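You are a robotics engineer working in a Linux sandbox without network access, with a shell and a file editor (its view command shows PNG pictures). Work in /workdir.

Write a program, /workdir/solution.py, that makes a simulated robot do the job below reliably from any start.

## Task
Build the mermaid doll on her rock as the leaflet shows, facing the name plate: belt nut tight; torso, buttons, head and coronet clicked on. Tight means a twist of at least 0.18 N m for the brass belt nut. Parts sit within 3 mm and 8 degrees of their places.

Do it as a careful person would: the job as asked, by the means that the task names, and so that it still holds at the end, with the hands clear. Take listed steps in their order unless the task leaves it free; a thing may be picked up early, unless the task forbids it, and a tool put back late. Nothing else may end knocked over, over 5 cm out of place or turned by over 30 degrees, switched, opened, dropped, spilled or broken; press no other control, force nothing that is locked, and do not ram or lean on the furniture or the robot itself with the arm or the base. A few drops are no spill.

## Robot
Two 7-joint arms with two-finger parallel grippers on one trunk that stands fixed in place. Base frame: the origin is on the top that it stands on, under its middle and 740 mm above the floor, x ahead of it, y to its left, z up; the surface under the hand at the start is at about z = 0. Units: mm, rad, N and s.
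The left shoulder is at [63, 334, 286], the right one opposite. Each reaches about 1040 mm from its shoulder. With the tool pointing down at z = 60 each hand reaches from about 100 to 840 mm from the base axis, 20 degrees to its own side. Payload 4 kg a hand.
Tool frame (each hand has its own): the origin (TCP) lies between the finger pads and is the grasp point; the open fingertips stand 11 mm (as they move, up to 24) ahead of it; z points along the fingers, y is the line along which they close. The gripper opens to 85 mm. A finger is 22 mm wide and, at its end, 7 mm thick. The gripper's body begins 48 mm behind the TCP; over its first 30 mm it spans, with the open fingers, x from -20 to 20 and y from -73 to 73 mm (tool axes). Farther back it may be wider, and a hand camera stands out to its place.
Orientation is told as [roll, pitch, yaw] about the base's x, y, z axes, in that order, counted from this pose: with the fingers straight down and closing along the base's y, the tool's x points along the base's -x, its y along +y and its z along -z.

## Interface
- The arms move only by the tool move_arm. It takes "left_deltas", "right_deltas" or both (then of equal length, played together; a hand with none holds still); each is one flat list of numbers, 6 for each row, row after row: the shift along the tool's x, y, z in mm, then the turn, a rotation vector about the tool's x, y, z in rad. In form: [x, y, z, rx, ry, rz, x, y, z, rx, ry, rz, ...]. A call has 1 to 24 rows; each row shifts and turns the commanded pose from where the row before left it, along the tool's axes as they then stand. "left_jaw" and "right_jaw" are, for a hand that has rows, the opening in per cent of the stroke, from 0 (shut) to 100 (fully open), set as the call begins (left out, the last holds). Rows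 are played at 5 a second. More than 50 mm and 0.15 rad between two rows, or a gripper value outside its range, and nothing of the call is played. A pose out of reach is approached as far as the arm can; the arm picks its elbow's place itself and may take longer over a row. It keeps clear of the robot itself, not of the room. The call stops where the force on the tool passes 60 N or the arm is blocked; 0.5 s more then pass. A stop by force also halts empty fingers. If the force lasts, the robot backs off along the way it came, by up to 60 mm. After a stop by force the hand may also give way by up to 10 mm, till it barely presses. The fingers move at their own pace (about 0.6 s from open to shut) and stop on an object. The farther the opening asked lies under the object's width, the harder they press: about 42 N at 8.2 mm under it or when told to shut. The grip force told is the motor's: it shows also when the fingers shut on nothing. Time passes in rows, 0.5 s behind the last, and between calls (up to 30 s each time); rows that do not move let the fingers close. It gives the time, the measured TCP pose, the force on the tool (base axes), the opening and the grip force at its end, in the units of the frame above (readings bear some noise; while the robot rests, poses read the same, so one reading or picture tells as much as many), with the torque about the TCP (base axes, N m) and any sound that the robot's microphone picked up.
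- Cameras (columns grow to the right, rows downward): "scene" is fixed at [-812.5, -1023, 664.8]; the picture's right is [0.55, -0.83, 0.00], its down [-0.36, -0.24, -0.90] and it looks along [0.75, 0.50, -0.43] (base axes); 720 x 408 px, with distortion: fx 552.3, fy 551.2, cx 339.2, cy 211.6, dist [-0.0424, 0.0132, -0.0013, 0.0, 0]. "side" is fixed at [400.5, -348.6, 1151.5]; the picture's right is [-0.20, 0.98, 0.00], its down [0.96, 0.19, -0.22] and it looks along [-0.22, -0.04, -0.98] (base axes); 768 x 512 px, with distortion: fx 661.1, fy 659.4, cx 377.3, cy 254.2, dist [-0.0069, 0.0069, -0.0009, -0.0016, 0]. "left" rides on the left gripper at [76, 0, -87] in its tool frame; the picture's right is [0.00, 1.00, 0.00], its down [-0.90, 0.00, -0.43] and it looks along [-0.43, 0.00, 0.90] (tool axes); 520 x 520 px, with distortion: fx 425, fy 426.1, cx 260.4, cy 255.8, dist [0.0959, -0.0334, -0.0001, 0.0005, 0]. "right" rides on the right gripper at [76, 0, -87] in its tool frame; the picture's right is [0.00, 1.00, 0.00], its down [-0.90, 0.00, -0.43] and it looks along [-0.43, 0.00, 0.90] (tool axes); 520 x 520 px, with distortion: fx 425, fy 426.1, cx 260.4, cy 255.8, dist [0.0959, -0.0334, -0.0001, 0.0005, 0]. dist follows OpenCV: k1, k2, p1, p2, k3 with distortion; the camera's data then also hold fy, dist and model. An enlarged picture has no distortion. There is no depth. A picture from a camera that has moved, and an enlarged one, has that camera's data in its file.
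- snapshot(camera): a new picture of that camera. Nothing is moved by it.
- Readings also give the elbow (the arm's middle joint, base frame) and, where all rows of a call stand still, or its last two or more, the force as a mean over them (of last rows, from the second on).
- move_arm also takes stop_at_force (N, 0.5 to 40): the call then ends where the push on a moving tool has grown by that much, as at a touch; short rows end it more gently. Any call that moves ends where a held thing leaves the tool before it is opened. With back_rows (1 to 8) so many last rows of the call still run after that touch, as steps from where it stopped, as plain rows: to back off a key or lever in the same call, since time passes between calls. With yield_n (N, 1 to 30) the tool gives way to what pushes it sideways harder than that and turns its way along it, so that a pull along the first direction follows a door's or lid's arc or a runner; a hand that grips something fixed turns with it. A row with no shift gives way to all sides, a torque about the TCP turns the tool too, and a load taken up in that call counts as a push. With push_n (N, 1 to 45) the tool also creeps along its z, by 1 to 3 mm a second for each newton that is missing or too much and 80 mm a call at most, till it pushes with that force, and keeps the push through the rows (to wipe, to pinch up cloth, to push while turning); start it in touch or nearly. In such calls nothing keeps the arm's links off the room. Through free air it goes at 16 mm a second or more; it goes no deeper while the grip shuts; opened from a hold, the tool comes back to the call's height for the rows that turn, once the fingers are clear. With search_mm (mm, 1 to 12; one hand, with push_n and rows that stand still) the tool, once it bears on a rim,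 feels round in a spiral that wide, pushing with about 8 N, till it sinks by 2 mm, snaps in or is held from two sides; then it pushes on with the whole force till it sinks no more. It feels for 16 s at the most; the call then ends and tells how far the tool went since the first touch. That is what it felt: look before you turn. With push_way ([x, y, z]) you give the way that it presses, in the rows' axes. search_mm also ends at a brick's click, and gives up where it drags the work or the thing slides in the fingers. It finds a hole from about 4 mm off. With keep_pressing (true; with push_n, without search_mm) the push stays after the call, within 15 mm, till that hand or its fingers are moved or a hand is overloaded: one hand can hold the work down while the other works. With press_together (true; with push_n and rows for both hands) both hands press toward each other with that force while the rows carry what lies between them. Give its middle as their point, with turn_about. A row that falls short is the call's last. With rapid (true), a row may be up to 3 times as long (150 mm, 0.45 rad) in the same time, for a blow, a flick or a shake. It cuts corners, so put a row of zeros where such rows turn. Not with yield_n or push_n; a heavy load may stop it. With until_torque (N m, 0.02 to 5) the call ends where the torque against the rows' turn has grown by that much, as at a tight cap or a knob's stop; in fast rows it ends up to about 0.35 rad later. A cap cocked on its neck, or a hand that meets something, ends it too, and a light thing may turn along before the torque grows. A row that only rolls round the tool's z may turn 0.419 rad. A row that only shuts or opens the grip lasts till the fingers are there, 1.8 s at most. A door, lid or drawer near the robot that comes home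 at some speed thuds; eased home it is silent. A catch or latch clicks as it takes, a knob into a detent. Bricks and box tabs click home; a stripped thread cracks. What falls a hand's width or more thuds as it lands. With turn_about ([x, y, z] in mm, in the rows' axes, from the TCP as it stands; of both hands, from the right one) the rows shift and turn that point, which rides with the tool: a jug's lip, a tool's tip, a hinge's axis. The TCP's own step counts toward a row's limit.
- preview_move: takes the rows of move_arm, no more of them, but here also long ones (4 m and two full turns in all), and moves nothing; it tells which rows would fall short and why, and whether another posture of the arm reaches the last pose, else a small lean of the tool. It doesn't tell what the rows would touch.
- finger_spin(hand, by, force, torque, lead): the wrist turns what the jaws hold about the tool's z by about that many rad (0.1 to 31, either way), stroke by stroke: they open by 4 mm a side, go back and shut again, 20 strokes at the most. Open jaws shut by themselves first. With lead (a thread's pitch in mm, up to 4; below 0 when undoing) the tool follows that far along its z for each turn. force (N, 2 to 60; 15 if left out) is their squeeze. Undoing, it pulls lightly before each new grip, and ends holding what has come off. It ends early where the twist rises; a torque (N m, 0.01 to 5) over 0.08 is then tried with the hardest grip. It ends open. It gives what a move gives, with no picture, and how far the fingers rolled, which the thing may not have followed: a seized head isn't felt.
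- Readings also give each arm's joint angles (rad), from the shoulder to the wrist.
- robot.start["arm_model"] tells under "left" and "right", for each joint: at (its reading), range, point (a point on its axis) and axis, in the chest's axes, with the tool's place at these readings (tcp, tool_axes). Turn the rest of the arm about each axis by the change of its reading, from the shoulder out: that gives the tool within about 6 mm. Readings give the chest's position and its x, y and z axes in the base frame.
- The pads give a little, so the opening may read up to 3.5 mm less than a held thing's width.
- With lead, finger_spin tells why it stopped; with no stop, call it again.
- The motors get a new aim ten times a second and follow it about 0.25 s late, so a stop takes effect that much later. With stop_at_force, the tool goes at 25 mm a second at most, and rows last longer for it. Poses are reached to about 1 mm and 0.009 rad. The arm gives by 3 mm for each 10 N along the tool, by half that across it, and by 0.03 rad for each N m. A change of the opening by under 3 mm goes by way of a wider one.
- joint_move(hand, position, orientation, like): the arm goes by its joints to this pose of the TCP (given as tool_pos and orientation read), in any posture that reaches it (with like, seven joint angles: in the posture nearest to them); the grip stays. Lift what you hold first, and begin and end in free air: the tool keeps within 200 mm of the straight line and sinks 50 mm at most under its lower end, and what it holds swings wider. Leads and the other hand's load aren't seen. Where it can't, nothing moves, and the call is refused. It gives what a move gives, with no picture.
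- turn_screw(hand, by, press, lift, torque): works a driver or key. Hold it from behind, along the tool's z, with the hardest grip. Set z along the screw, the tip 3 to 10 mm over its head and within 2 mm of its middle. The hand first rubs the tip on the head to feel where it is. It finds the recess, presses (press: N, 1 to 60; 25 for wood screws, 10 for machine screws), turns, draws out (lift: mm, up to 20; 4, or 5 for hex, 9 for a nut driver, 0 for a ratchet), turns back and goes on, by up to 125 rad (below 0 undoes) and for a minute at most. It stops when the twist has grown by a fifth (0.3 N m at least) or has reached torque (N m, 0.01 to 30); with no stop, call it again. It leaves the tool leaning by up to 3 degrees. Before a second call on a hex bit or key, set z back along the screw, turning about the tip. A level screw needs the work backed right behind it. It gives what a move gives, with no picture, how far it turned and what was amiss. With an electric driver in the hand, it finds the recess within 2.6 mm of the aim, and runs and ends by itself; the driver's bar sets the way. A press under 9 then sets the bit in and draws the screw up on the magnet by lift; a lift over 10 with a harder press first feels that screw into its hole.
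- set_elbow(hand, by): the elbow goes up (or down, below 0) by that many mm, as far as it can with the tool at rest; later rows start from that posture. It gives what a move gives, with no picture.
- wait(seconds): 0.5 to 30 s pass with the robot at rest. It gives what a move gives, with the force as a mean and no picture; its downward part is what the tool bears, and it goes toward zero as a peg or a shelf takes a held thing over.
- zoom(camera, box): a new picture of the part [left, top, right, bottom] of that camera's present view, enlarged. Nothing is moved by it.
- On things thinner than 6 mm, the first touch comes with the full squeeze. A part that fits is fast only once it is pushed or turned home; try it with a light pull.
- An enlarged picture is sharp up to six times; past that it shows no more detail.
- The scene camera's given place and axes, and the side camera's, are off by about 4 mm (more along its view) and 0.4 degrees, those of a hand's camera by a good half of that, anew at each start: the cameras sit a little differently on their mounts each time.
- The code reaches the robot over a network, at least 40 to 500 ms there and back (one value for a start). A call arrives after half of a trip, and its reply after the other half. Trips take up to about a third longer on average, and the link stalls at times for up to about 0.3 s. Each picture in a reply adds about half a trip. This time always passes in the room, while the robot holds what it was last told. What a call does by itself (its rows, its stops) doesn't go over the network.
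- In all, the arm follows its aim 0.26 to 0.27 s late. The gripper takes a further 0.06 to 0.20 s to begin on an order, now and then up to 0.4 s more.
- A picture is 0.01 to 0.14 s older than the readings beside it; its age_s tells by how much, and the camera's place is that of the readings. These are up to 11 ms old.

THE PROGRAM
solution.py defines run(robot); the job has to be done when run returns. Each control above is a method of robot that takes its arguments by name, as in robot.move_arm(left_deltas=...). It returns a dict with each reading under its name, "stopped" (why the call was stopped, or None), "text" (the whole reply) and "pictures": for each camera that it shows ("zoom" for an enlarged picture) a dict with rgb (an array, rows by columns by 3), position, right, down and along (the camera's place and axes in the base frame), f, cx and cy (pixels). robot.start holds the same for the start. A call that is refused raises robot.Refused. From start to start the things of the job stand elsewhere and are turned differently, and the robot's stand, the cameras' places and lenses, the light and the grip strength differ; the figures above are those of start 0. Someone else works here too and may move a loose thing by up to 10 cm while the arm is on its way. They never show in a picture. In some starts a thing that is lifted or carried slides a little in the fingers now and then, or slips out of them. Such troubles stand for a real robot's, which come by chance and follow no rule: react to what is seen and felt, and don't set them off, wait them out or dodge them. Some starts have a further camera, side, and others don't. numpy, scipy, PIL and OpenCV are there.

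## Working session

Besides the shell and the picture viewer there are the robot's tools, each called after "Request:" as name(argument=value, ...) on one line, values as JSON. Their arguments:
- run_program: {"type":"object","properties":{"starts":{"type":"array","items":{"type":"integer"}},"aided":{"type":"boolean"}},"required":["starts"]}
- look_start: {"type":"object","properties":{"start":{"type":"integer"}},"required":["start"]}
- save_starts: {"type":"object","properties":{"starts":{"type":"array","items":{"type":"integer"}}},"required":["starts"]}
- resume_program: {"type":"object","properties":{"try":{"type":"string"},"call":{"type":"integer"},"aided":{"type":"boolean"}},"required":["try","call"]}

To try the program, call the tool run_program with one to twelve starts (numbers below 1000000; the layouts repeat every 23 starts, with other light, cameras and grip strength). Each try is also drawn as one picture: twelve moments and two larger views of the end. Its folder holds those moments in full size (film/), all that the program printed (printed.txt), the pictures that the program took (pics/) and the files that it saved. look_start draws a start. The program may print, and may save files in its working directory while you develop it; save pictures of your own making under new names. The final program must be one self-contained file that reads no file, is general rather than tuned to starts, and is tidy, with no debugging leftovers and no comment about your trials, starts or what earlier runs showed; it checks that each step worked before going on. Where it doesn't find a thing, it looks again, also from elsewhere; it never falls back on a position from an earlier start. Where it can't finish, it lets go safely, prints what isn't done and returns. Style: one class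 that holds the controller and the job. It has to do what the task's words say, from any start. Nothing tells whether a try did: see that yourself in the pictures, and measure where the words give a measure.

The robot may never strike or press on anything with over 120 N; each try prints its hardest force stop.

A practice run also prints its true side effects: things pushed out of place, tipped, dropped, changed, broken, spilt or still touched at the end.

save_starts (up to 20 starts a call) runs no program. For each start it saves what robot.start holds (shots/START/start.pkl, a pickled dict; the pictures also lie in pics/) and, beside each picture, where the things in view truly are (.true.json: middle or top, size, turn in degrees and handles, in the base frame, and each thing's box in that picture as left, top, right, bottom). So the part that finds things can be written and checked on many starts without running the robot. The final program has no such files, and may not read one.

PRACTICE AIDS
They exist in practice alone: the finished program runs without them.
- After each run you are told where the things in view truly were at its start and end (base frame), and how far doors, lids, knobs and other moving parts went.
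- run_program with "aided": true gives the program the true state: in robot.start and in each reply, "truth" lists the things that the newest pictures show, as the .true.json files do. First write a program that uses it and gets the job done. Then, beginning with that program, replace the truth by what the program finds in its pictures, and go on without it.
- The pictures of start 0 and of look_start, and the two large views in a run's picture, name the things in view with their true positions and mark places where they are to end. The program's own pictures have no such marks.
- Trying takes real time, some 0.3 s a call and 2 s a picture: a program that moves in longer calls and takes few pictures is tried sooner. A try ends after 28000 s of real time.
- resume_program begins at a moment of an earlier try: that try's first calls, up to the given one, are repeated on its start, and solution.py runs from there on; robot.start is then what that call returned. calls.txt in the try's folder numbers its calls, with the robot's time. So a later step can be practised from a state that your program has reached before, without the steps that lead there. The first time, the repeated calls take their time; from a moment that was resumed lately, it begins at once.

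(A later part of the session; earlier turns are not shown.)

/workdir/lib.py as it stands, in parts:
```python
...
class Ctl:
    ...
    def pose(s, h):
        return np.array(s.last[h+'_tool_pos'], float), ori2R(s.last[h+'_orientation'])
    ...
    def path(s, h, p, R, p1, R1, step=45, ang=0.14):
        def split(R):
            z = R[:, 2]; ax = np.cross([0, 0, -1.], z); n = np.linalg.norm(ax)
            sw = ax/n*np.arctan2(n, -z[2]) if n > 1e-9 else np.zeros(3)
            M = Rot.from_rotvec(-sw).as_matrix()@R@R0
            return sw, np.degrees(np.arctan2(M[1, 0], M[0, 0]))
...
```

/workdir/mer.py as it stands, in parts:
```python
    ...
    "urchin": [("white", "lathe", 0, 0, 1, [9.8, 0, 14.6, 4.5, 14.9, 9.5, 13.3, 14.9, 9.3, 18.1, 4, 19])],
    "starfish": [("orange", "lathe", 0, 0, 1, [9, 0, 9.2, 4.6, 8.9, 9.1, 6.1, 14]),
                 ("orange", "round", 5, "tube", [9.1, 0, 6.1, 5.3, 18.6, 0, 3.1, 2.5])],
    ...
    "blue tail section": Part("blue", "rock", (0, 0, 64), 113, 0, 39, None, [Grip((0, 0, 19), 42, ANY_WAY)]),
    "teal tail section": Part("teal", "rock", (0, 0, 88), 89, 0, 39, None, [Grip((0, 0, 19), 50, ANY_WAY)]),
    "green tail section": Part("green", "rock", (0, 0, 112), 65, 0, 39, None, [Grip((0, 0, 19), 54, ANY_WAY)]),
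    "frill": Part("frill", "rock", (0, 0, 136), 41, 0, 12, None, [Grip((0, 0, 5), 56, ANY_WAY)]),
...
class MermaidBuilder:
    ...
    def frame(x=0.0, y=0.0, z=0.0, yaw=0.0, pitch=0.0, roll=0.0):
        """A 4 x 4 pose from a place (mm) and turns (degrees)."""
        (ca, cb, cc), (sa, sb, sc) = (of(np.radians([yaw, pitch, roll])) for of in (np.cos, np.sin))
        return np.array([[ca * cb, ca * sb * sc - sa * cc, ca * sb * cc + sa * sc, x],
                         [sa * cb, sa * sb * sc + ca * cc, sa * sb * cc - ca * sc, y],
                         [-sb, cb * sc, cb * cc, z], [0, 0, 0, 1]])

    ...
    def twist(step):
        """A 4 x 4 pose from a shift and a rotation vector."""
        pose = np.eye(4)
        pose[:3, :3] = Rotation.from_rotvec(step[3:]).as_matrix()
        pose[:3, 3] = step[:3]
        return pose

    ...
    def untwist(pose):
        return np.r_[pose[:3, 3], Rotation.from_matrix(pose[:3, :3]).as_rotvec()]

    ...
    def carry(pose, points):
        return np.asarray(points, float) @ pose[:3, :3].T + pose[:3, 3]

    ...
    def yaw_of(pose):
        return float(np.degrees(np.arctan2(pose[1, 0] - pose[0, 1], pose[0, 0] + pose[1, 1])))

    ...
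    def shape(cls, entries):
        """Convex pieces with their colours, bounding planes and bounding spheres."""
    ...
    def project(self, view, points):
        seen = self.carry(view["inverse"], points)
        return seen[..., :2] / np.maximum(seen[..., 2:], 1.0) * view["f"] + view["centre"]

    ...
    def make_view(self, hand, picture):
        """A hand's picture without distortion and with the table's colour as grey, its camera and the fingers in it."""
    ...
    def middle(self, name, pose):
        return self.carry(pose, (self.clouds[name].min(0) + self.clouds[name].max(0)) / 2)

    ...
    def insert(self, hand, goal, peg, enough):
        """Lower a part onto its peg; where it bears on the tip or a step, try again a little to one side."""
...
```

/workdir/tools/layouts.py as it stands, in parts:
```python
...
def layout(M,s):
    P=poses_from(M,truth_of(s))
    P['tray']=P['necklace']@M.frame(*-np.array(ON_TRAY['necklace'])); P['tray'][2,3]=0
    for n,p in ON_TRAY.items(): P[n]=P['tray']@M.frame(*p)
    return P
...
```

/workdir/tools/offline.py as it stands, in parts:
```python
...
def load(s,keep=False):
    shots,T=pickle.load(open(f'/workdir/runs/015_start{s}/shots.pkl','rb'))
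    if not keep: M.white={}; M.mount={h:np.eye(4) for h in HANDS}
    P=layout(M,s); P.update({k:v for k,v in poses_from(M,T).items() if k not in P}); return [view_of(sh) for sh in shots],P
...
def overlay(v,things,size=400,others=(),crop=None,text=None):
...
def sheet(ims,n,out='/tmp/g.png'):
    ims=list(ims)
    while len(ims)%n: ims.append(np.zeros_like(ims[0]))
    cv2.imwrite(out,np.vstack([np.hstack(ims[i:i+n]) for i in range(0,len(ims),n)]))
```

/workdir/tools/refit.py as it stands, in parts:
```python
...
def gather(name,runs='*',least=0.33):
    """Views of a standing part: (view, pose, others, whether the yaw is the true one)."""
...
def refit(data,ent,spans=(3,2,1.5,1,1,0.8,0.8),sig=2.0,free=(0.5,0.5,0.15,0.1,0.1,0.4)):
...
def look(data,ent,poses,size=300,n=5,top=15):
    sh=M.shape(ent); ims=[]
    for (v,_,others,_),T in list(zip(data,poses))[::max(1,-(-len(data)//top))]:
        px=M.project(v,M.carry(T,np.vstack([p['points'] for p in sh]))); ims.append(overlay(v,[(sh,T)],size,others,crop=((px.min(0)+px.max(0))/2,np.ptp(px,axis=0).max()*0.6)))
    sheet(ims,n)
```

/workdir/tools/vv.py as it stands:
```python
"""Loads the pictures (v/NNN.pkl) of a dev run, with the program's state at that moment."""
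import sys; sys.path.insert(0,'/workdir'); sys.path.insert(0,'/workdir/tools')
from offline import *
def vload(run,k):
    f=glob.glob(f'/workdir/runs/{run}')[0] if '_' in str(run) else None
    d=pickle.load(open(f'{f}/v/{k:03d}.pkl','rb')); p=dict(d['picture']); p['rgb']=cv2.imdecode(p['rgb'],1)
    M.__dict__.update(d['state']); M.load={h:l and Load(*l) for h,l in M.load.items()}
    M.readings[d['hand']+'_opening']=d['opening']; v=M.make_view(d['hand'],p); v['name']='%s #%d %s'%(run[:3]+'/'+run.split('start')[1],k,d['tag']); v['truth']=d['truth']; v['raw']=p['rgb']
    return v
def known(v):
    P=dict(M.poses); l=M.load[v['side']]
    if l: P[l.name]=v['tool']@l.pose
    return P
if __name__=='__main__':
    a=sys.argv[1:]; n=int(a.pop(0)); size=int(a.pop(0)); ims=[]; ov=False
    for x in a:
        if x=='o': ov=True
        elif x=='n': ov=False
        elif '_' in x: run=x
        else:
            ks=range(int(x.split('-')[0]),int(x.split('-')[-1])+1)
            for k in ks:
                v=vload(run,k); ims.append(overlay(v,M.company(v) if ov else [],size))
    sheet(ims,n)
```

```bash
cd /workdir; ./lg 024_start1 '== nut' 120 | tail -n +12
```

```text
[331 733s] ['lower'] row 21: FORCE F [ 0.3 -0.4 -0.9] w 27.6 z 179.1
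[331 733s] lower left 5.8 of 31 F [ 0.3 -0.4 -0.9]
[332 734s] jaws 36: w 35.5 grip 0 dz -0.1 [-0.2 1.1 0 ]
[335 739s] doll #9 0.55 [ 0.4 0.2 0 0 0 0 ]
[336 739s] INSPECT #10 nut 0.62 height 5.0 lean 0.3 turn 0.0 xy [0 0.2]
[336 739s] poke left tilt -0
[339 812s] ['tighten'] finger_spin {'fingers rolled': 16.057, 'strokes': 6} F [-0.4 0.3 -0.2] w 41.6 z 172.3
[341 886s] ['tighten'] finger_spin {'fingers rolled': 15.708, 'strokes': 6} F [0.6 0 0.4] w 41.6 z 174.2
[343 929s] ['tighten'] finger_spin the twist at the wrist rose to the torque asked for {'fingers rolled': 5.847, 'strokes': 4} F [-0.3 0.6 -0.3] w 41.6 z 173.3
[348 950s] doll #11 0.57 [-0.7 0.2 0 0 0 0 ]
[349 950s] INSPECT #12 nut 0.57 height 1.6 lean 0.0 turn 0.0 xy [ 0.1 -0.1]
[349 950s] == torso real 715 cpu 9
[349 950s] grasp torso left cost 4 tilt -0 w 30
[351 954s] examine #13 l torso 0.70 [267. -68.8 8. ] -111 d [-0.5 -0.3 0 0 0 0 ]
[353 959s] examine #14 l torso 0.63 [267.1 -69.5 8. ] -111 d [0.6 0.3 0 0 0 0 ]
[355 964s] jaws 0: w 28.8 grip 38 dz -0.2 [0.8 0.3 1.3]
[356 964s] load #15 0.59/0.68 [ 2. 0.1 -1.9 -1. 0.3 0.1] w 28.8 to seat 
[360 972s] doll #16 0.54 [-0.1 0.1 0 0 0 0 ]
[361 972s] peg #17 [53.7 0 ] [0 0 0 0 0 0]
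[362 972s] load #18 0.65/0.65 [ 0.2 -0.1 0 0 0.1 0 ] w 28.8 to seat [-0.6 -2.1 68.5]
[364 978s] load #19 0.67/0.68 [ 0 0 0 0 0 0] w 28.8 to seat [ 0.7 1.2 31.7]
[366 981s] load #20 0.68/0.68 [0 0 0 0 -0.1 0 ] w 28.8 to seat [-0.6 0.2 23.2]
[367 987s] ['lower'] row 20: FORCE {'heard': 'snap'} F [ 0.3 2.1 -1.5] w 28.8 z 216.3
[367 987s] lower left 2.6 of 19 F [ 0.3 2.1 -1.5]
[368 989s] ['press'] row 6: FORCE F [1.2 0.8 0.3] w 28.8 z 216.3
[369 992s] ['press'] row 10: FORCE F [-0.2 1.1 0.5] w 28.8 z 216.3
[370 996s] ['press'] row 14: FORCE F [-1.7 0.7 0.9] w 28.8 z 216.3
[370 996s] press False dz 0.0
[371 997s] jaws 37: w 37.2 grip 0 dz 0.0 [-0.3 0 -0.6]
[374 1002s] doll #21 0.53 [ 0.3 -0.1 0 0 0 0 ]
[375 1002s] INSPECT #22 torso 0.71 height 3.1 lean 0.1 turn 0.0 xy [0.2 0.4]
[375 1002s] PUSH_DOWN torso
[375 1002s] poke left tilt -0
[377 1010s] ['push_down'] row 17: FORCE F [0.5 0.4 1.7] w 21.6 z 238.3
[378 1013s] ['press'] row 9: FORCE F [-0.8 1.1 0.5] w 22.8 z 236.4
[379 1016s] ['press'] row 10: FORCE F [-0.9 0.2 1.1] w 22.6 z 236.7
[380 1020s] ['press'] row 15: FORCE F [-1.3 0 2.8] w 23.5 z 236.1
[380 1020s] press False dz -2.2
[381 1021s] ['push_down'] row 4: the held thing left the tool F [ 0.2 -1. -0.1] w 19.9 z 244.2
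[381 1021s] Setback: a move was stopped: stopped in row 4: the held thing left the tool; the commanded pose is now the measured one.
[382 1023s] jaws 29: w 29.0 grip 0 dz 0.1 [0.2 0.3 0.6]
[382 1023s] == torso real 875 cpu 14
[385 1026s] doll #23 0.53 [-0.1 0 0 0 0 0 ]
[386 1026s] INSPECT #24 torso 0.70 height 2.8 lean 0.1 turn 0.0 xy [0.2 0.4]
[386 1026s] PUSH_DOWN torso
[386 1026s] poke left tilt -0
[388 1034s] ['push_down'] row 16: FORCE F [ 0 -0.6 0.7] w 21.2 z 237.8
[389 1036s] ['press'] row 7: FORCE F [-0.4 0.9 0.6] w 21.5 z 237.2
[390 1039s] ['press'] row 10: FORCE F [-1.4 1. 2.4] w 22.1 z 237.1
[391 1043s] ['press'] row 15: FORCE F [-0.2 1. 5. ] w 21.4 z 237.3
[391 1043s] press False dz -0.5
[394 1046s] doll #25 0.52 [ 0.2 0.1 0 0 0 0 ]
[395 1046s] INSPECT #26 torso 0.72 height 3.1 lean 0.2 turn 0.0 xy [0.2 0.5]
[395 1046s] PUSH_DOWN torso
[395 1046s] poke left tilt -0
[397 1055s] ['push_down'] row 17: FORCE F [-1. 0.7 0.4] w 21.2 z 237.9
[398 1057s] ['press'] row 7: FORCE F [-2.3 0.4 2.4] w 21.2 z 237.6
[399 1060s] ['press'] row 12: FORCE F [-1.4 1.1 0.9] w 23.3 z 236.0
[400 1064s] ['press'] row 15: FORCE F [-0.8 1. 3.4] w 24.1 z 235.2
[400 1064s] press False dz -2.7
[401 1066s] ['push_down'] row 4: the held thing left the tool F [-0.8 -0.4 1.4] w 20.3 z 243.4
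[401 1066s] Setback: a move was stopped: stopped in row 4: the held thing left the tool; the commanded pose is now the measured one.
[402 1067s] jaws 29: w 29.5 grip 0 dz -0.3 [-0.3 -0.5 -0.3]
[402 1067s] == torso real 992 cpu 16
[405 1070s] doll #27 0.53 [ 0.1 0 0 0 0 0 ]
[406 1070s] INSPECT #28 torso 0.71 height 2.8 lean 0.1 turn 0.1 xy [0.2 0.4]
[406 1070s] PUSH_DOWN torso
[406 1070s] poke left tilt -0
[408 1079s] ['push_down'] row 16: FORCE F [-0.8 0.9 1.1] w 21.1 z 238.4
[409 1082s] ['press'] row 8: FORCE F [-1.3 1.6 -0.4] w 22.4 z 236.4
[410 1085s] ['press'] row 11: FORCE F [-0.8 1.2 1.9] w 23.1 z 235.8
[411 1089s] ['press'] row 15: FORCE F [-1.7 1. 2.4] w 23.9 z 235.1
[411 1089s] press False dz -3.3
[412 1090s] ['push_down'] row 3: the held thing left the tool F [ 0 -1.2 0 ] w 20.4 z 242.7
[412 1090s] Setback: a move was stopped: stopped in row 3: the held thing left the tool; the commanded pose is now the measured one.
[413 1092s] jaws 29: w 29.9 grip 0 dz -0.3 [ 1.2 -0.5 0.5]
[413 1092s] == torso real 1052 cpu 18
[416 1095s] doll #29 0.53 [ 0.2 0.3 0 0 0 0 ]
[417 1095s] INSPECT #30 torso 0.71 height 3.2 lean 0.1 turn 0.1 xy [0.2 0.5]
[417 1095s] PUSH_DOWN torso
[417 1095s] poke left tilt -0
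[419 1103s] ['push_down'] row 18: FORCE F [-0.3 0.2 -0.6] w 21.3 z 237.6
[420 1105s] ['press'] row 8: FORCE F [-1.1 0.2 1.4] w 21.9 z 237.1
[421 1108s] ['press'] row 11: FORCE F [-0.9 0.8 1.8] w 23.3 z 236.0
[422 1112s] ['press'] row 15: FORCE F [-0.6 1. 2.7] w 24.2 z 235.1
[422 1112s] press False dz -2.5
[423 1114s] ['push_down'] row 4: the held thing left the tool F [-0.5 -0.5 0.4] w 20.3 z 243.3
[423 1114s] Setback: a move was stopped: stopped in row 4: the held thing left the tool; the commanded pose is now the measured one.
[424 1115s] jaws 29: w 29.8 grip 0 dz -0.1 [-0.7 0 0.5]
[424 1115s] == torso real 1112 cpu 19
[427 1119s] doll #31 0.53 [-0.2 0.2 0 0 0 0 ]
[428 1119s] INSPECT #32 torso 0.70 height 2.9 lean 0.2 turn 0.0 xy [0.2 0.4]
[428 1119s] PUSH_DOWN torso
[428 1119s] poke left tilt -0
[430 1127s] ['push_down'] row 16: FORCE F [-1.3 0.5 -0.6] w 21.4 z 237.3
[431 1129s] ['press'] row 7: FORCE F [-1.4 -0.5 1.4] w 21.4 z 237.0
[432 1132s] ['press'] row 12: FORCE F [-1.7 0.2 2.6] w 23.1 z 236.3
[433 1136s] ['press'] row 15: FORCE F [-1.8 -0.3 2.7] w 23.1 z 236.0
[433 1136s] press False dz -1.3
[434 1138s] ['push_down'] row 3: the held thing left the tool F [0.2 0 0.2] w 25.1 z 242.9
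[434 1138s] Setback: a move was stopped: stopped in row 3: the held thing left the tool; the commanded pose is now the measured one.
[435 1139s] jaws 34: w 34.1 grip 0 dz -1.4 [ 0.1 -0.4 0.1]
[435 1139s] == torso real 1167 cpu 20
[438 1142s] doll #33 0.52 [-0.1 -0.3 0 0 0 0 ]
[439 1142s] INSPECT #34 torso 0.71 height 3.0 lean 0.1 turn 0.1 xy [0.3 0.4]
[439 1142s] PUSH_DOWN torso
[439 1142s] poke left tilt -0
[441 1151s] ['push_down'] row 17: FORCE F [-0.4 0.8 0.9] w 21.3 z 237.4
[442 1153s] ['press'] row 7: FORCE F [-0.6 0.6 2. ] w 21.3 z 237.3
```

```bash
cd /workdir && python3 tools/vv.py 4 345 024_start1 o 13 14 15 17 n 18 20 22 o 24
```

```text
(no output)
```

View /tmp/g.png

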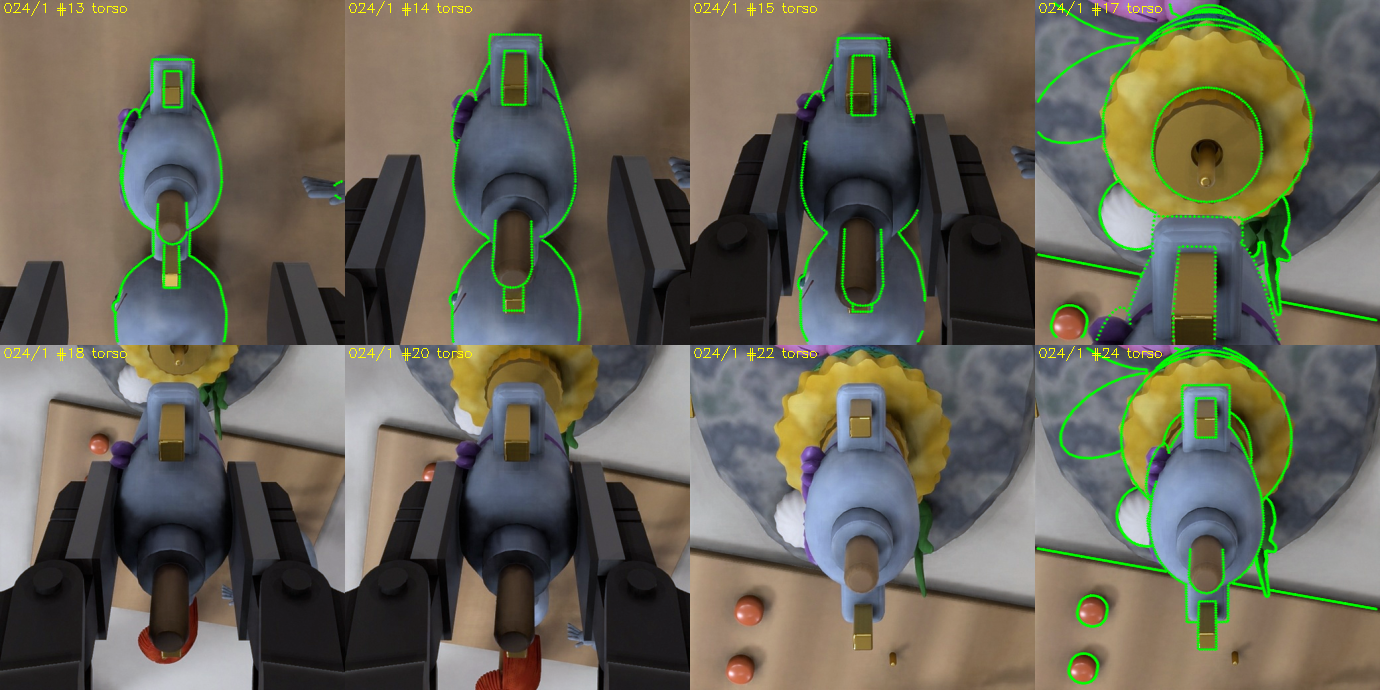

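```bash
cd /workdir && ls runs/009_start1/*.pkl | xargs -n1 basename | tr '\n' ' '; cat > /tmp/r2.py <<'E'
import sys; sys.path.insert(0,'/workdir/tools')
from refit import *
e=[("skin", "lathe", 0, 0, 0.8, [13.7, 0, 15., 8.3, 17.4, 30.9, 18.1, 41.2, 17.8, 49.6, 14.,53., 8.8, 54.6]),
              ("skin", "lathe", 0, 0, 1, [7.5, 54, 7.2, 63.]),
              ("skin", "mirror", "box", 15, 32.3, -5.7, 5.7, 37.2, 42.),
              ("brass", "mirror", "box", 25.7, 30.3, -2.3, 2.3, 42, 58.9),
              ("wood", "lathe", 0, 0, 1, [3.8, 62, 3.8, 76.7, 3.2, 78.6]),
              ("purple", "mirror", "egg", 9.4, -12.8, 34.7, 7.2, 2.3, 5.3, 17.7)]
d=gather('torso','024')[:4]
e2,P=refit(d,e,free=(1,1,0.1,0.2,0.2,1)); print(e2); print([(p-x[1])[:3,3] for p,x in zip(P,d)])
look(d,e2,P,size=450,n=3,top=3)
E
python3 /tmp/r2.py
```

```text
above_0.pkl blue_0.pkl blue_1.pkl blue_2.pkl butt_0.pkl butt_1.pkl butt_2.pkl butt_3.pkl butt_4.pkl coral_0.pkl coral_1.pkl coral_2.pkl coral_3.pkl coral_4.pkl crown_0.pkl crown_1.pkl crown_2.pkl crown_3.pkl crown_4.pkl fin_1.pkl fin_2.pkl final_0.pkl finalb_0.pkl frill_0.pkl frill_1.pkl frill_2.pkl green_0.pkl green_1.pkl green_2.pkl head_0.pkl head_1.pkl head_2.pkl head_3.pkl head_4.pkl larm_0.pkl larm_1.pkl larm_2.pkl larm_3.pkl larm_4.pkl neck_0.pkl neck_1.pkl neck_2.pkl neck_3.pkl neck_4.pkl nut_0.pkl nut_1.pkl nut_2.pkl nut_3.pkl nut_4.pkl purple_0.pkl purple_1.pkl purple_2.pkl purple_3.pkl purple_4.pkl rarm_0.pkl rarm_1.pkl rarm_2.pkl rarm_3.pkl rarm_4.pkl rock_0.pkl rock_1.pkl rock_2.pkl rock_3.pkl rock_4.pkl rockl_0.pkl rockl_1.pkl rockl_2.pkl rodtop_0.pkl rodtop_1.pkl rodtop_2.pkl star_0.pkl star_1.pkl star_2.pkl star_3.pkl star_4.pkl teal_0.pkl teal_1.pkl teal_2.pkl teal_3.pkl teal_4.pkl torso_0.pkl torso_1.pkl torso_2.pkl torso_3.pkl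 torso_4.pkl tray_0.pkl tray_1.pkl tray_2.pkl tray_3.pkl tray_4.pkl urchin_0.pkl urchin_1.pkl urchin_2.pkl weed_0.pkl weed_1.pkl weed_2.pkl weed_3.pkl weed_4.pkl wig_0.pkl wig_1.pkl wig_2.pkl wig_3.pkl wig_4.pkl scores [75. 73. 75. 75.]
[('skin', 'lathe', 0, 0, 0.8, [14.4, 0, 15.2, 8.3, 17.9, 31.3, 18.3, 41.2, 18.2, 48.8, 14.0, 53.0, 8.8, 54.6]), ('skin', 'lathe', 0, 0, 1, [7.5, 54, 7.4, 63.0]), ('skin', 'mirror', 'box', 15, 32.9, -5.9, 6.0, 36.1, 40.8), ('brass', 'mirror', 'box', 26.3, 30.4, -2.4, 2.4, 42, 59.0), ('wood', 'lathe', 0, 0, 1, [3.8, 62, 3.8, 77.3, 2.8, 79.3]), ('purple', 'mirror', 'egg', 9.9, -13.2, 35.1, 6.6, 2.1, 5.2, 17.0)]
[array([-0.1, -0.2, -0. ]), array([-0.1, -0.2,  0. ]), array([-0.1, -1.2,  0. ]), array([-0.1, -1.2,  0. ])]
```

View /tmp/g.png

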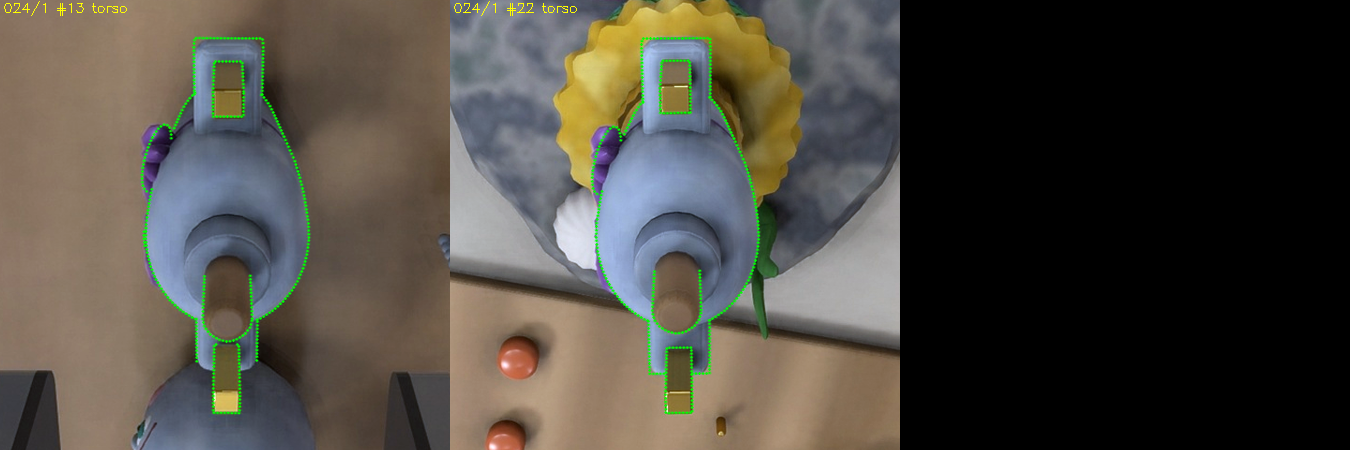

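```bash
cd /workdir && cat > tools/old9.py <<'E'
import sys; sys.path.insert(0,'/workdir/tools')
from refit import *
HE=np.array([1.2,-4.0,-1.2,-2.2e-3,-0.5e-3,-2.5e-3])
def v9(n,he=None):
    d=pickle.load(open(f'/workdir/runs/009_start1/{n}.pkl','rb')); M.readings['left_opening']=85; M.white={'left':np.array([150,135,118.])}
    M.mount={'left':M.twist(HE) if he is None else he}; M.load=dict.fromkeys(HANDS); v=M.make_view('left',d); v['name']=n; return v
E
cat > /tmp/t6.py <<'E'
import sys; sys.path.insert(0,'/workdir/tools')
from old9 import *
import subprocess; print(subprocess.getoutput("grep -h calibrate /workdir/runs/0*_start1/log.txt"))
P=layout(M,1)
views=[v9('rock_%d'%k) for k in range(5)]
m=M.fit(views,M.shapes['rock'],P['rock'],(4,4,0,0,0,3),3,camera=(3,3,3,.2,.2,.2)); print(m.score,M.untwist(M.twist(HE)@m.mount)*[1,1,1,1e3,1e3,1e3],m.pose[:3,3])
for n,k in (('torso','torso'),('head','head'),('right arm','rarm'),('wig','wig'),('necklace','neck'),('coronet','crown'),('blue tail section','blue'),('purple tail section','purple'),('nut','nut')):
    views=[v9('%s_%d'%(k,i)) for i in range(5) if os.path.exists('/workdir/runs/009_start1/%s_%d.pkl'%(k,i))]
    oth=[(M.shapes[o],p) for o,p in P.items() if o!=n and o in ON_TRAY]
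    m=M.fit(views,M.shapes[n],P[n],(2,2,2,0,0,2*bool(PARTS[n].period)),3,oth); print(n,'%.2f'%m.score,(m.pose-P[n])[:3,3],[round(float(np.degrees(np.arccos(-v['pose'][2,2])))) for v in views])
E
python3 /tmp/t6.py
```

```text
[21 62s]  calibrate left 0.74 [ 0.6 -3.6 -3.6 -1.7  0.7 -3.5] [279.8 100.7] -99.1
[158 376s]  calibrate left 0.73 [ 0.6 -3.7 -3.4 -1.6  1.3 -5.3] [279.7 100.7] -98.9
[279 662s]  calibrate left 0.72 [ 0.4 -3.8 -3.2 -1.9  1.5 -5.7] [279.6 100.8] -98.9
[401 948s]  calibrate left 0.72 [ 0.5 -3.8 -3.1 -1.8  1.5 -6.1] [279.7 100.8] -98.9
[522 1236s]  calibrate left 0.72 [ 0.4 -3.8 -3.2 -1.9  1.2 -4.5] [279.7 100.8] -99.0
[643 1523s]  calibrate left 0.70 [ 0.3 -3.6 -2.7 -1.3  1.6 -5.4] [279.5 100.7] -98.9
[21 62s]  calibrate left 0.73 [ 0.7 -4.  -3.4 -2.6  0.4 -3.5] [279.8 100.6] -99.1
[50 134s]  calibrate right 0.64 [-0.1  0.8  1.7 -4.5  1.4  0.8] [278.9 100.7] -99.2
[17 53s]  calibrate left 0.74 [ 0.6 -3.8 -3.4 -2.1  0.9 -3.9] [279.7 100.8] -99.0
[46 127s]  calibrate right 0.63 [-0.2  0.5  1.7 -5.5  1.   1.3] [279.2 100.9] -99.3
[17 54s]  calibrate left 0.73 [ 0.5 -3.7 -3.3 -1.7  1.4 -5.2] [279.7 100.6] -99.0
[46 130s]  calibrate right 0.65 [ 0.   0.6  1.9 -5.1  1.   2.1] [278.9 100.7] -99.3
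0.8329021974172529 [ 0.5 -4.  -3.  -2.7  1.3 -4.1] [279.7 100.8  -0. ]
torso 0.56 [ 1.1 -0.6  0.4] [6, 50, 60, 60, 35]
head 0.65 [ 1.1 -0.6 -0. ] [6, 50, 60, 60, 35]
right arm 0.52 [ 1.3 -1.2 -0.2] [6, 50, 60, 60, 35]
wig 0.71 [ 1.1 -0.6  0. ] [6, 50, 60, 60, 35]
necklace 0.73 [ 0.9 -0.3  0.4] [6, 50, 60, 60, 35]
coronet 0.68 [ 0.8 -0.5 -0.2] [6, 50, 60, 60, 35]
blue tail section 0.65 [ 0.2 -0.1  0. ] [2, 55, 60]
purple tail section 0.61 [ 1.  0. -0.] [2, 65, 65, 65, 30]
nut 0.71 [ 0.5 -1.1 -0. ] [2, 65, 65, 65, 30]
```

```bash
cd /workdir && cat > /tmp/t7.py <<'E'
import sys; sys.path.insert(0,'/workdir/tools')
from refit import *
import subprocess; print(subprocess.getoutput("grep -h calibrate /workdir/runs/022_start{2,22,5}/log.txt".replace('{2,22,5}','[25]*')))
rows=[]
for j,n in enumerate(['purple tail section','blue tail section','teal tail section','green tail section','urchin','starfish','fin','nut']):
    for v,T,oth,_ in gather(n,'022'):
        if int(v['name'].split('#')[1].split()[0])<30 and v['name'].endswith('survey') and False: continue
        m=M.fit([v],M.shapes[n],T,(3,3,8,0,0,3*bool(PARTS[n].period)),2,oth); m=M.fit([v],M.shapes[n],m.pose,(3,3,8,0,0,3*bool(PARTS[n].period)),1.5,oth)
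        mid=M.middle(n,T); ray=mid-v['pose'][:3,3]; d=np.linalg.norm(ray); e=(m.pose[2,3]-T[2,3])/(-ray[2]/d)
        if m.score>.5 and -ray[2]/d>0.6: rows.append((j,d,e,v['name'].split()[0]+v['side'][0],T[2,3]))
cams=sorted({r[3] for r in rows})
A=np.array([np.r_[np.eye(8)[r[0]]*r[1]/100,np.eye(len(cams))[cams.index(r[3])]] for r in rows]); b=np.array([r[2] for r in rows]); w=np.array([150/r[1] for r in rows])
x=np.linalg.lstsq(A*w[:,None],b*w,rcond=None)[0]; print('scale %',x[:8].round(2),dict(zip(cams,x[8:].round(1))),np.std((A@x-b)*w))
for j in range(4): print([(int(r[1]),round(float(r[2]),1),r[3][4:]) for r in sorted(rows,key=lambda r:r[1]) if r[0]==j])
E
python3 /tmp/t7.py
```

```text
[26 68s]  calibrate right 0.70 [ 0.1  1.4 -2.4  3.9 -0.1 -1.4] [ 208.1 -464.2] -99.1
[56 142s]  calibrate left 0.66 [-0.  -0.4 -0.3 -0.8 -2.  -1.6] [ 208.1 -464.2] -99.1
[26 66s]  calibrate right 0.62 [ 0.8 -0.  -2.6  1.3 -1.5 -3.2] [ 207.8 -464.9] -98.9
[57 143s]  calibrate left 0.74 [-2.6 -1.  -0.6  1.3 -4.6  1.5] [ 207.8 -464.9] -98.9
[17 48s]  calibrate left 0.70 [ 1.  -0.1  0.2 -1.7  2.3  0.5] [279.8 101. ] -98.9
[46 116s]  calibrate right 0.71 [ 0.2 -0.7 -1.7  3.1  2.6  2.8] [278.9 100.6] -99.1
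scale % [-0.6 -0.7 -1.  -0.9 -1.8 -0.5 -0.3 -0.9] {'022/1l': np.float64(1.9), '022/1r': np.float64(0.8), '022/22l': np.float64(0.5), '022/22r': np.float64(1.4), '022/2l': np.float64(1.2), '022/2r': np.float64(1.8), '022/5l': np.float64(3.2), '022/5r': np.float64(1.2)} 0.7876568812143391
[(138, 0.5, '2r'), (145, 0.3, '22r'), (163, -0.4, '1r'), (183, 0.9, '2r'), (189, 0.3, '22r'), (190, 0.3, '22r'), (272, 0.4, '1r'), (276, 0.3, '2r'), (277, 0.3, '22r'), (418, -1.0, '22r'), (516, -1.6, '2r'), (519, -1.1, '22r'), (521, -0.2, '5l'), (530, -1.7, '1l')]
[(144, -0.1, '22r'), (145, 0.3, '2r'), (145, 0.2, '1l'), (188, 0.5, '2r'), (189, -0.1, '22r'), (198, 0.2, '1l'), (260, 0.1, '22r'), (260, 0.0, '1l'), (262, 0.7, '2r'), (532, -1.0, '2r'), (532, -0.6, '22r'), (542, -1.5, '5l'), (545, -1.0, '1l')]
[(144, 0.1, '2r'), (144, -0.3, '22r'), (148, 0.0, '1l'), (185, -0.2, '2r'), (185, -0.2, '22r'), (192, -0.4, '1l'), (245, -0.5, '1l'), (246, -0.4, '2r'), (247, -0.7, '22r'), (517, -2.6, '5l'), (517, -2.4, '2r'), (518, -2.6, '22r'), (520, -2.4, '1l')]
[(139, 0.3, '2r'), (140, 0.1, '22r'), (147, 0.2, '1l'), (187, 0.1, '2r'), (188, -0.2, '22r'), (192, -0.0, '1l'), (232, -1.0, '22r'), (233, -0.6, '2r'), (233, -0.7, '1l'), (517, -1.1, '2r'), (517, -1.0, '22r'), (528, -1.4, '5l'), (530, -1.7, '1l')]
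```

```bash
cd /workdir && cat > /tmp/r3.py <<'E'
import sys; sys.path.insert(0,'/workdir/tools')
from old9 import *
H=np.array([0.5,-4.,-1.5,-2.7e-3,1.3e-3,-4.1e-3])
rock=M.frame(279.7,100.8,0,-99)
d=[(v9(n,M.twist(H)),rock,[],True) for n in ['rock_%d'%k for k in range(5)]+['rockl_%d'%k for k in range(3)]+['rodtop_%d'%k for k in range(3)]]
e=[("brass", "lathe", 0, 0, 1, [2.9, 28., 2.9, 151.7, 2., 153.7]),
             ("brass", "lathe", 0, 0, 1, [2., 153, 2., 174.8, 1.3, 176.5]),
             ("brass", "mirror", "lathe", 70., -30., 1, [1.9, 28., 1.9, 36.8, 1.3, 38.]),
             ("brass", "mirror", "lathe", 72., 22., 1, [1.9, 28., 1.9, 36.8, 1.3, 38.]),
             ("plate", "box", -25, 25, -87, -82, 7, 19), ("base", "lathe", 0, 0, 1, [70, 0, 70, 15, 70, 27])]
e2,P=refit(d,e,free=(0.25,0.25,0.1,0.03,0.03,0.1)); print(e2); print([(p-x[1])[:3,3] for p,x in zip(P,d)])
for h in (-3.0,-1.5):
    H[2]=h; views=[v9('rock_%d'%k,M.twist(H)) for k in range(5)]
    for sh in (M.shapes['rock'],M.shape(e2[:4]+SHAPES['rock'][4:])):
        m=M.fit(views,sh,rock,(4,4,0,0,0,3),3,camera=(3,3,3,.2,.2,.2)); print(h,'%.2f'%m.score,M.untwist(M.twist(H)@m.mount)*[1,1,1,1e3,1e3,1e3])
E
python3 /tmp/r3.py
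```

```text
scores [58. 87. 90. 91. 58. 85. 92. 91. 85. 90. 90.]
[('brass', 'lathe', 0, 0, 1, [2.9, 28.0, 2.9, 151.4, 1.9, 153.7]), ('brass', 'lathe', 0, 0, 1, [2.0, 153, 2.0, 174.0, 1.5, 175.6]), ('brass', 'mirror', 'lathe', 69.6, -29.8, 1, [1.9, 28.0, 1.9, 36.8, 1.6, 37.7]), ('brass', 'mirror', 'lathe', 71.6, 21.9, 1, [1.9, 28.1, 1.9, 37.2, 1.1, 37.7]), ('plate', 'box', -25, 25, -87, -82, 7, 19), ('base', 'lathe', 0, 0, 1, [70, 0, 70, 15, 70, 27])]
[array([-0. , -0.1,  0. ]), array([-0. , -0.1, -0. ]), array([ 0.1, -0.3, -0. ]), array([ 0.1,  0. , -0. ]), array([ 0. , -0.2,  0. ]), array([-0.1, -0.2,  0. ]), array([-0.3, -0.1,  0. ]), array([-0.1, -0.2, -0. ]), array([-0.1,  0. , -0. ]), array([-0., -0.,  0.]), array([-0.1,  0. ,  0. ])]
-3.0 0.83 [ 0.4 -4.  -3.  -2.7  1.5 -4.5]
-3.0 0.83 [ 0.4 -3.9 -1.4 -2.5  1.6 -4.6]
-1.5 0.83 [ 0.4 -4.  -3.  -2.6  1.6 -4.5]
-1.5 0.83 [ 0.4 -3.9 -1.4 -2.4  1.7 -4.7]
```

```bash
cd /workdir && cat > /tmp/r4.py <<'E'
import sys; sys.path.insert(0,'/workdir/tools')
from old9 import *
H=M.twist(np.array([0.5,-4.,-3.1,-2.6e-3,1.4e-3,-4.4e-3])); P=layout(M,1)
E={'torso':('torso',[("skin", "lathe", 0, 0, 0.8, [13.7, 0, 15., 8.3, 17.4, 30.9, 18.1, 41.2, 17.8, 49.6, 14.,53., 8.8, 54.6]),
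              ("skin", "lathe", 0, 0, 1, [7.5, 54, 7.2, 63.]),
              ("skin", "mirror", "box", 15, 32.3, -5.7, 5.7, 37.2, 42.),
              ("brass", "mirror", "box", 25.7, 30.3, -2.3, 2.3, 42, 58.9),
              ("wood", "lathe", 0, 0, 1, [3.8, 62, 3.8, 76.7, 3.2, 78.6]),
              ("purple", "mirror", "egg", 9.4, -12.8, 34.7, 7.2, 2.3, 5.3, 17.7)]),
 'head':('head',[("skin", "lathe", 0, 0, 1, [10., 0, 15.3, 5.8, 19.5, 15.4, 20.3, 26.3, 19.3, 34.9, 15.3, 42.3, 5., 45.]),
             ("skin", "egg", 0, -19.6, 20.2, 1.9, 2.1, 2.7, 0),
             ("brass", "lathe", 0, 0, 1, [2.3, 44, 2.3, 58.8, 1.6, 60.4])]),
 'nut':('nut',[("brass", "lathe", 0, 0, 1, [13., 0, 14.1, 0.9, 14., 10., 12.6, 12])]),
 'left button':('butt',[("button", "lathe", 0, 0, 1, [7.6, 0, 7.9, 0.7, 8., 7.4, 6.4, 8.9, 3., 10.3])]),
 'necklace':('neck',[("silver", "lathe", 0, 0, 1, [9.8, 0, 11., 1.2, 11.4, 5.9, 10.4, 7.]), ("white", "round", 12, "tube", [11.3, 0, 3.7, 2.5])]),
 'coronet':('crown',[("chrome", "lathe", 0, 0, 1, [9, 0, 9, 12]), ("silver", "lathe", 0, 0, 1, [10.2, 11.8, 9.3, 13.1]), ("white", "round", 8, "tube", [8.5, 0, 13.8, 1.7])]),
}
ims=[]
for n,(k,e) in E.items():
    views=[v9('%s_%d'%(k,i),H) for i in range(5)]
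    oth=[(M.shapes[o],p) for o,p in P.items() if o!=n and o in ON_TRAY]
    m=M.fit(views,M.shapes[n],P[n],(2,2,0,0,0,20 if n in('necklace','coronet') else 2*bool(PARTS[n].period)),3,oth)
    d=[(v,m.pose,oth,True) for v in views]+(gather(n,'024')[:4] if n in('torso',) else [])
    e2,Q=refit(d,e,free=(0.25,0.25,0.1,0.1,0.1,0.4)); print(n,(np.linalg.inv(P['tray'])@m.pose)[:3,3],'%.1f'%M.yaw_of(m.pose),e2)
    sh=M.shape(e2)
    for (v,_,others,_),T in list(zip(d,Q))[:5]:
        px=M.project(v,M.carry(T,np.vstack([p['points'] for p in sh]))); ims.append(overlay(v,[(sh,T)],250,others,crop=((px.min(0)+px.max(0))/2,np.ptp(px,axis=0).max()*0.6)))
sheet(ims,5)
E
python3 /tmp/r4.py
```

```text
scores [68. 66. 70. 71. 74. 76. 70. 71. 71.]
torso [-66.8   1.    8. ] -111.2 [('skin', 'lathe', 0, 0, 0.8, [13.6, 0, 14.8, 5.6, 17.5, 31.5, 18.2, 39.9, 18.0, 49.8, 13.7, 55.6, 8.8, 54.6]), ('skin', 'lathe', 0, 0, 1, [7.5, 54, 7.2, 63.7]), ('skin', 'mirror', 'box', 15, 32.6, -5.8, 5.9, 37.8, 42.2), ('brass', 'mirror', 'box', 25.7, 30.4, -2.4, 2.4, 42, 59.6), ('wood', 'lathe', 0, 0, 1, [3.7, 62, 3.8, 78.2, 3.2, 79.5]), ('purple', 'mirror', 'egg', 9.3, -13.0, 35.6, 6.7, 2.3, 5.7, 16.1)]
scores [82. 70. 78. 78. 80.]
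head [0.2 1.  8. ] -111.0 [('skin', 'lathe', 0, 0, 1, [9.2, 0, 15.4, 5.8, 19.5, 15.2, 20.4, 25.6, 19.5, 35.0, 15.4, 42.4, 5.0, 45.0]), ('skin', 'egg', 0, -19.8, 19.9, 1.8, 2.1, 3.0, 0), ('brass', 'lathe', 0, 0, 1, [2.4, 44, 2.4, 59.1, 1.5, 60.7])]
scores [66. 64. 88. 90. 85.]
nut [-580.   -35.7    0. ] -99.0 [('brass', 'lathe', 0, 0, 1, [12.7, 0, 14.2, 1.0, 14.2, 8.9, 12.9, 12])]
scores [81. 74. 66. 71.]
left button [-42.7 -84.    8. ] -111.0 [('button', 'lathe', 0, 0, 1, [7.6, 0, 7.9, 0.6, 8.0, 7.5, 6.7, 8.9, 3.0, 10.3])]
scores [76. 70. 75. 67. 73.]
necklace [ 10.6 -84.1   8. ] -111.1 [('silver', 'lathe', 0, 0, 1, [8.1, 0, 11.4, 1.9, 11.4, 6.8, 10.4, 7.0]), ('white', 'round', 12, 'tube', [11.6, 0, 4.2, 2.3])]
scores [70. 78. 68. 72. 76.]
coronet [ 63.4 -84.    8. ] -110.7 [('chrome', 'lathe', 0, 0, 1, [9, 0, 9, 12]), ('silver', 'lathe', 0, 0, 1, [10.4, 11.8, 9.2, 12.8]), ('white', 'round', 8, 'tube', [8.6, 0, 14.3, 1.5])]
```

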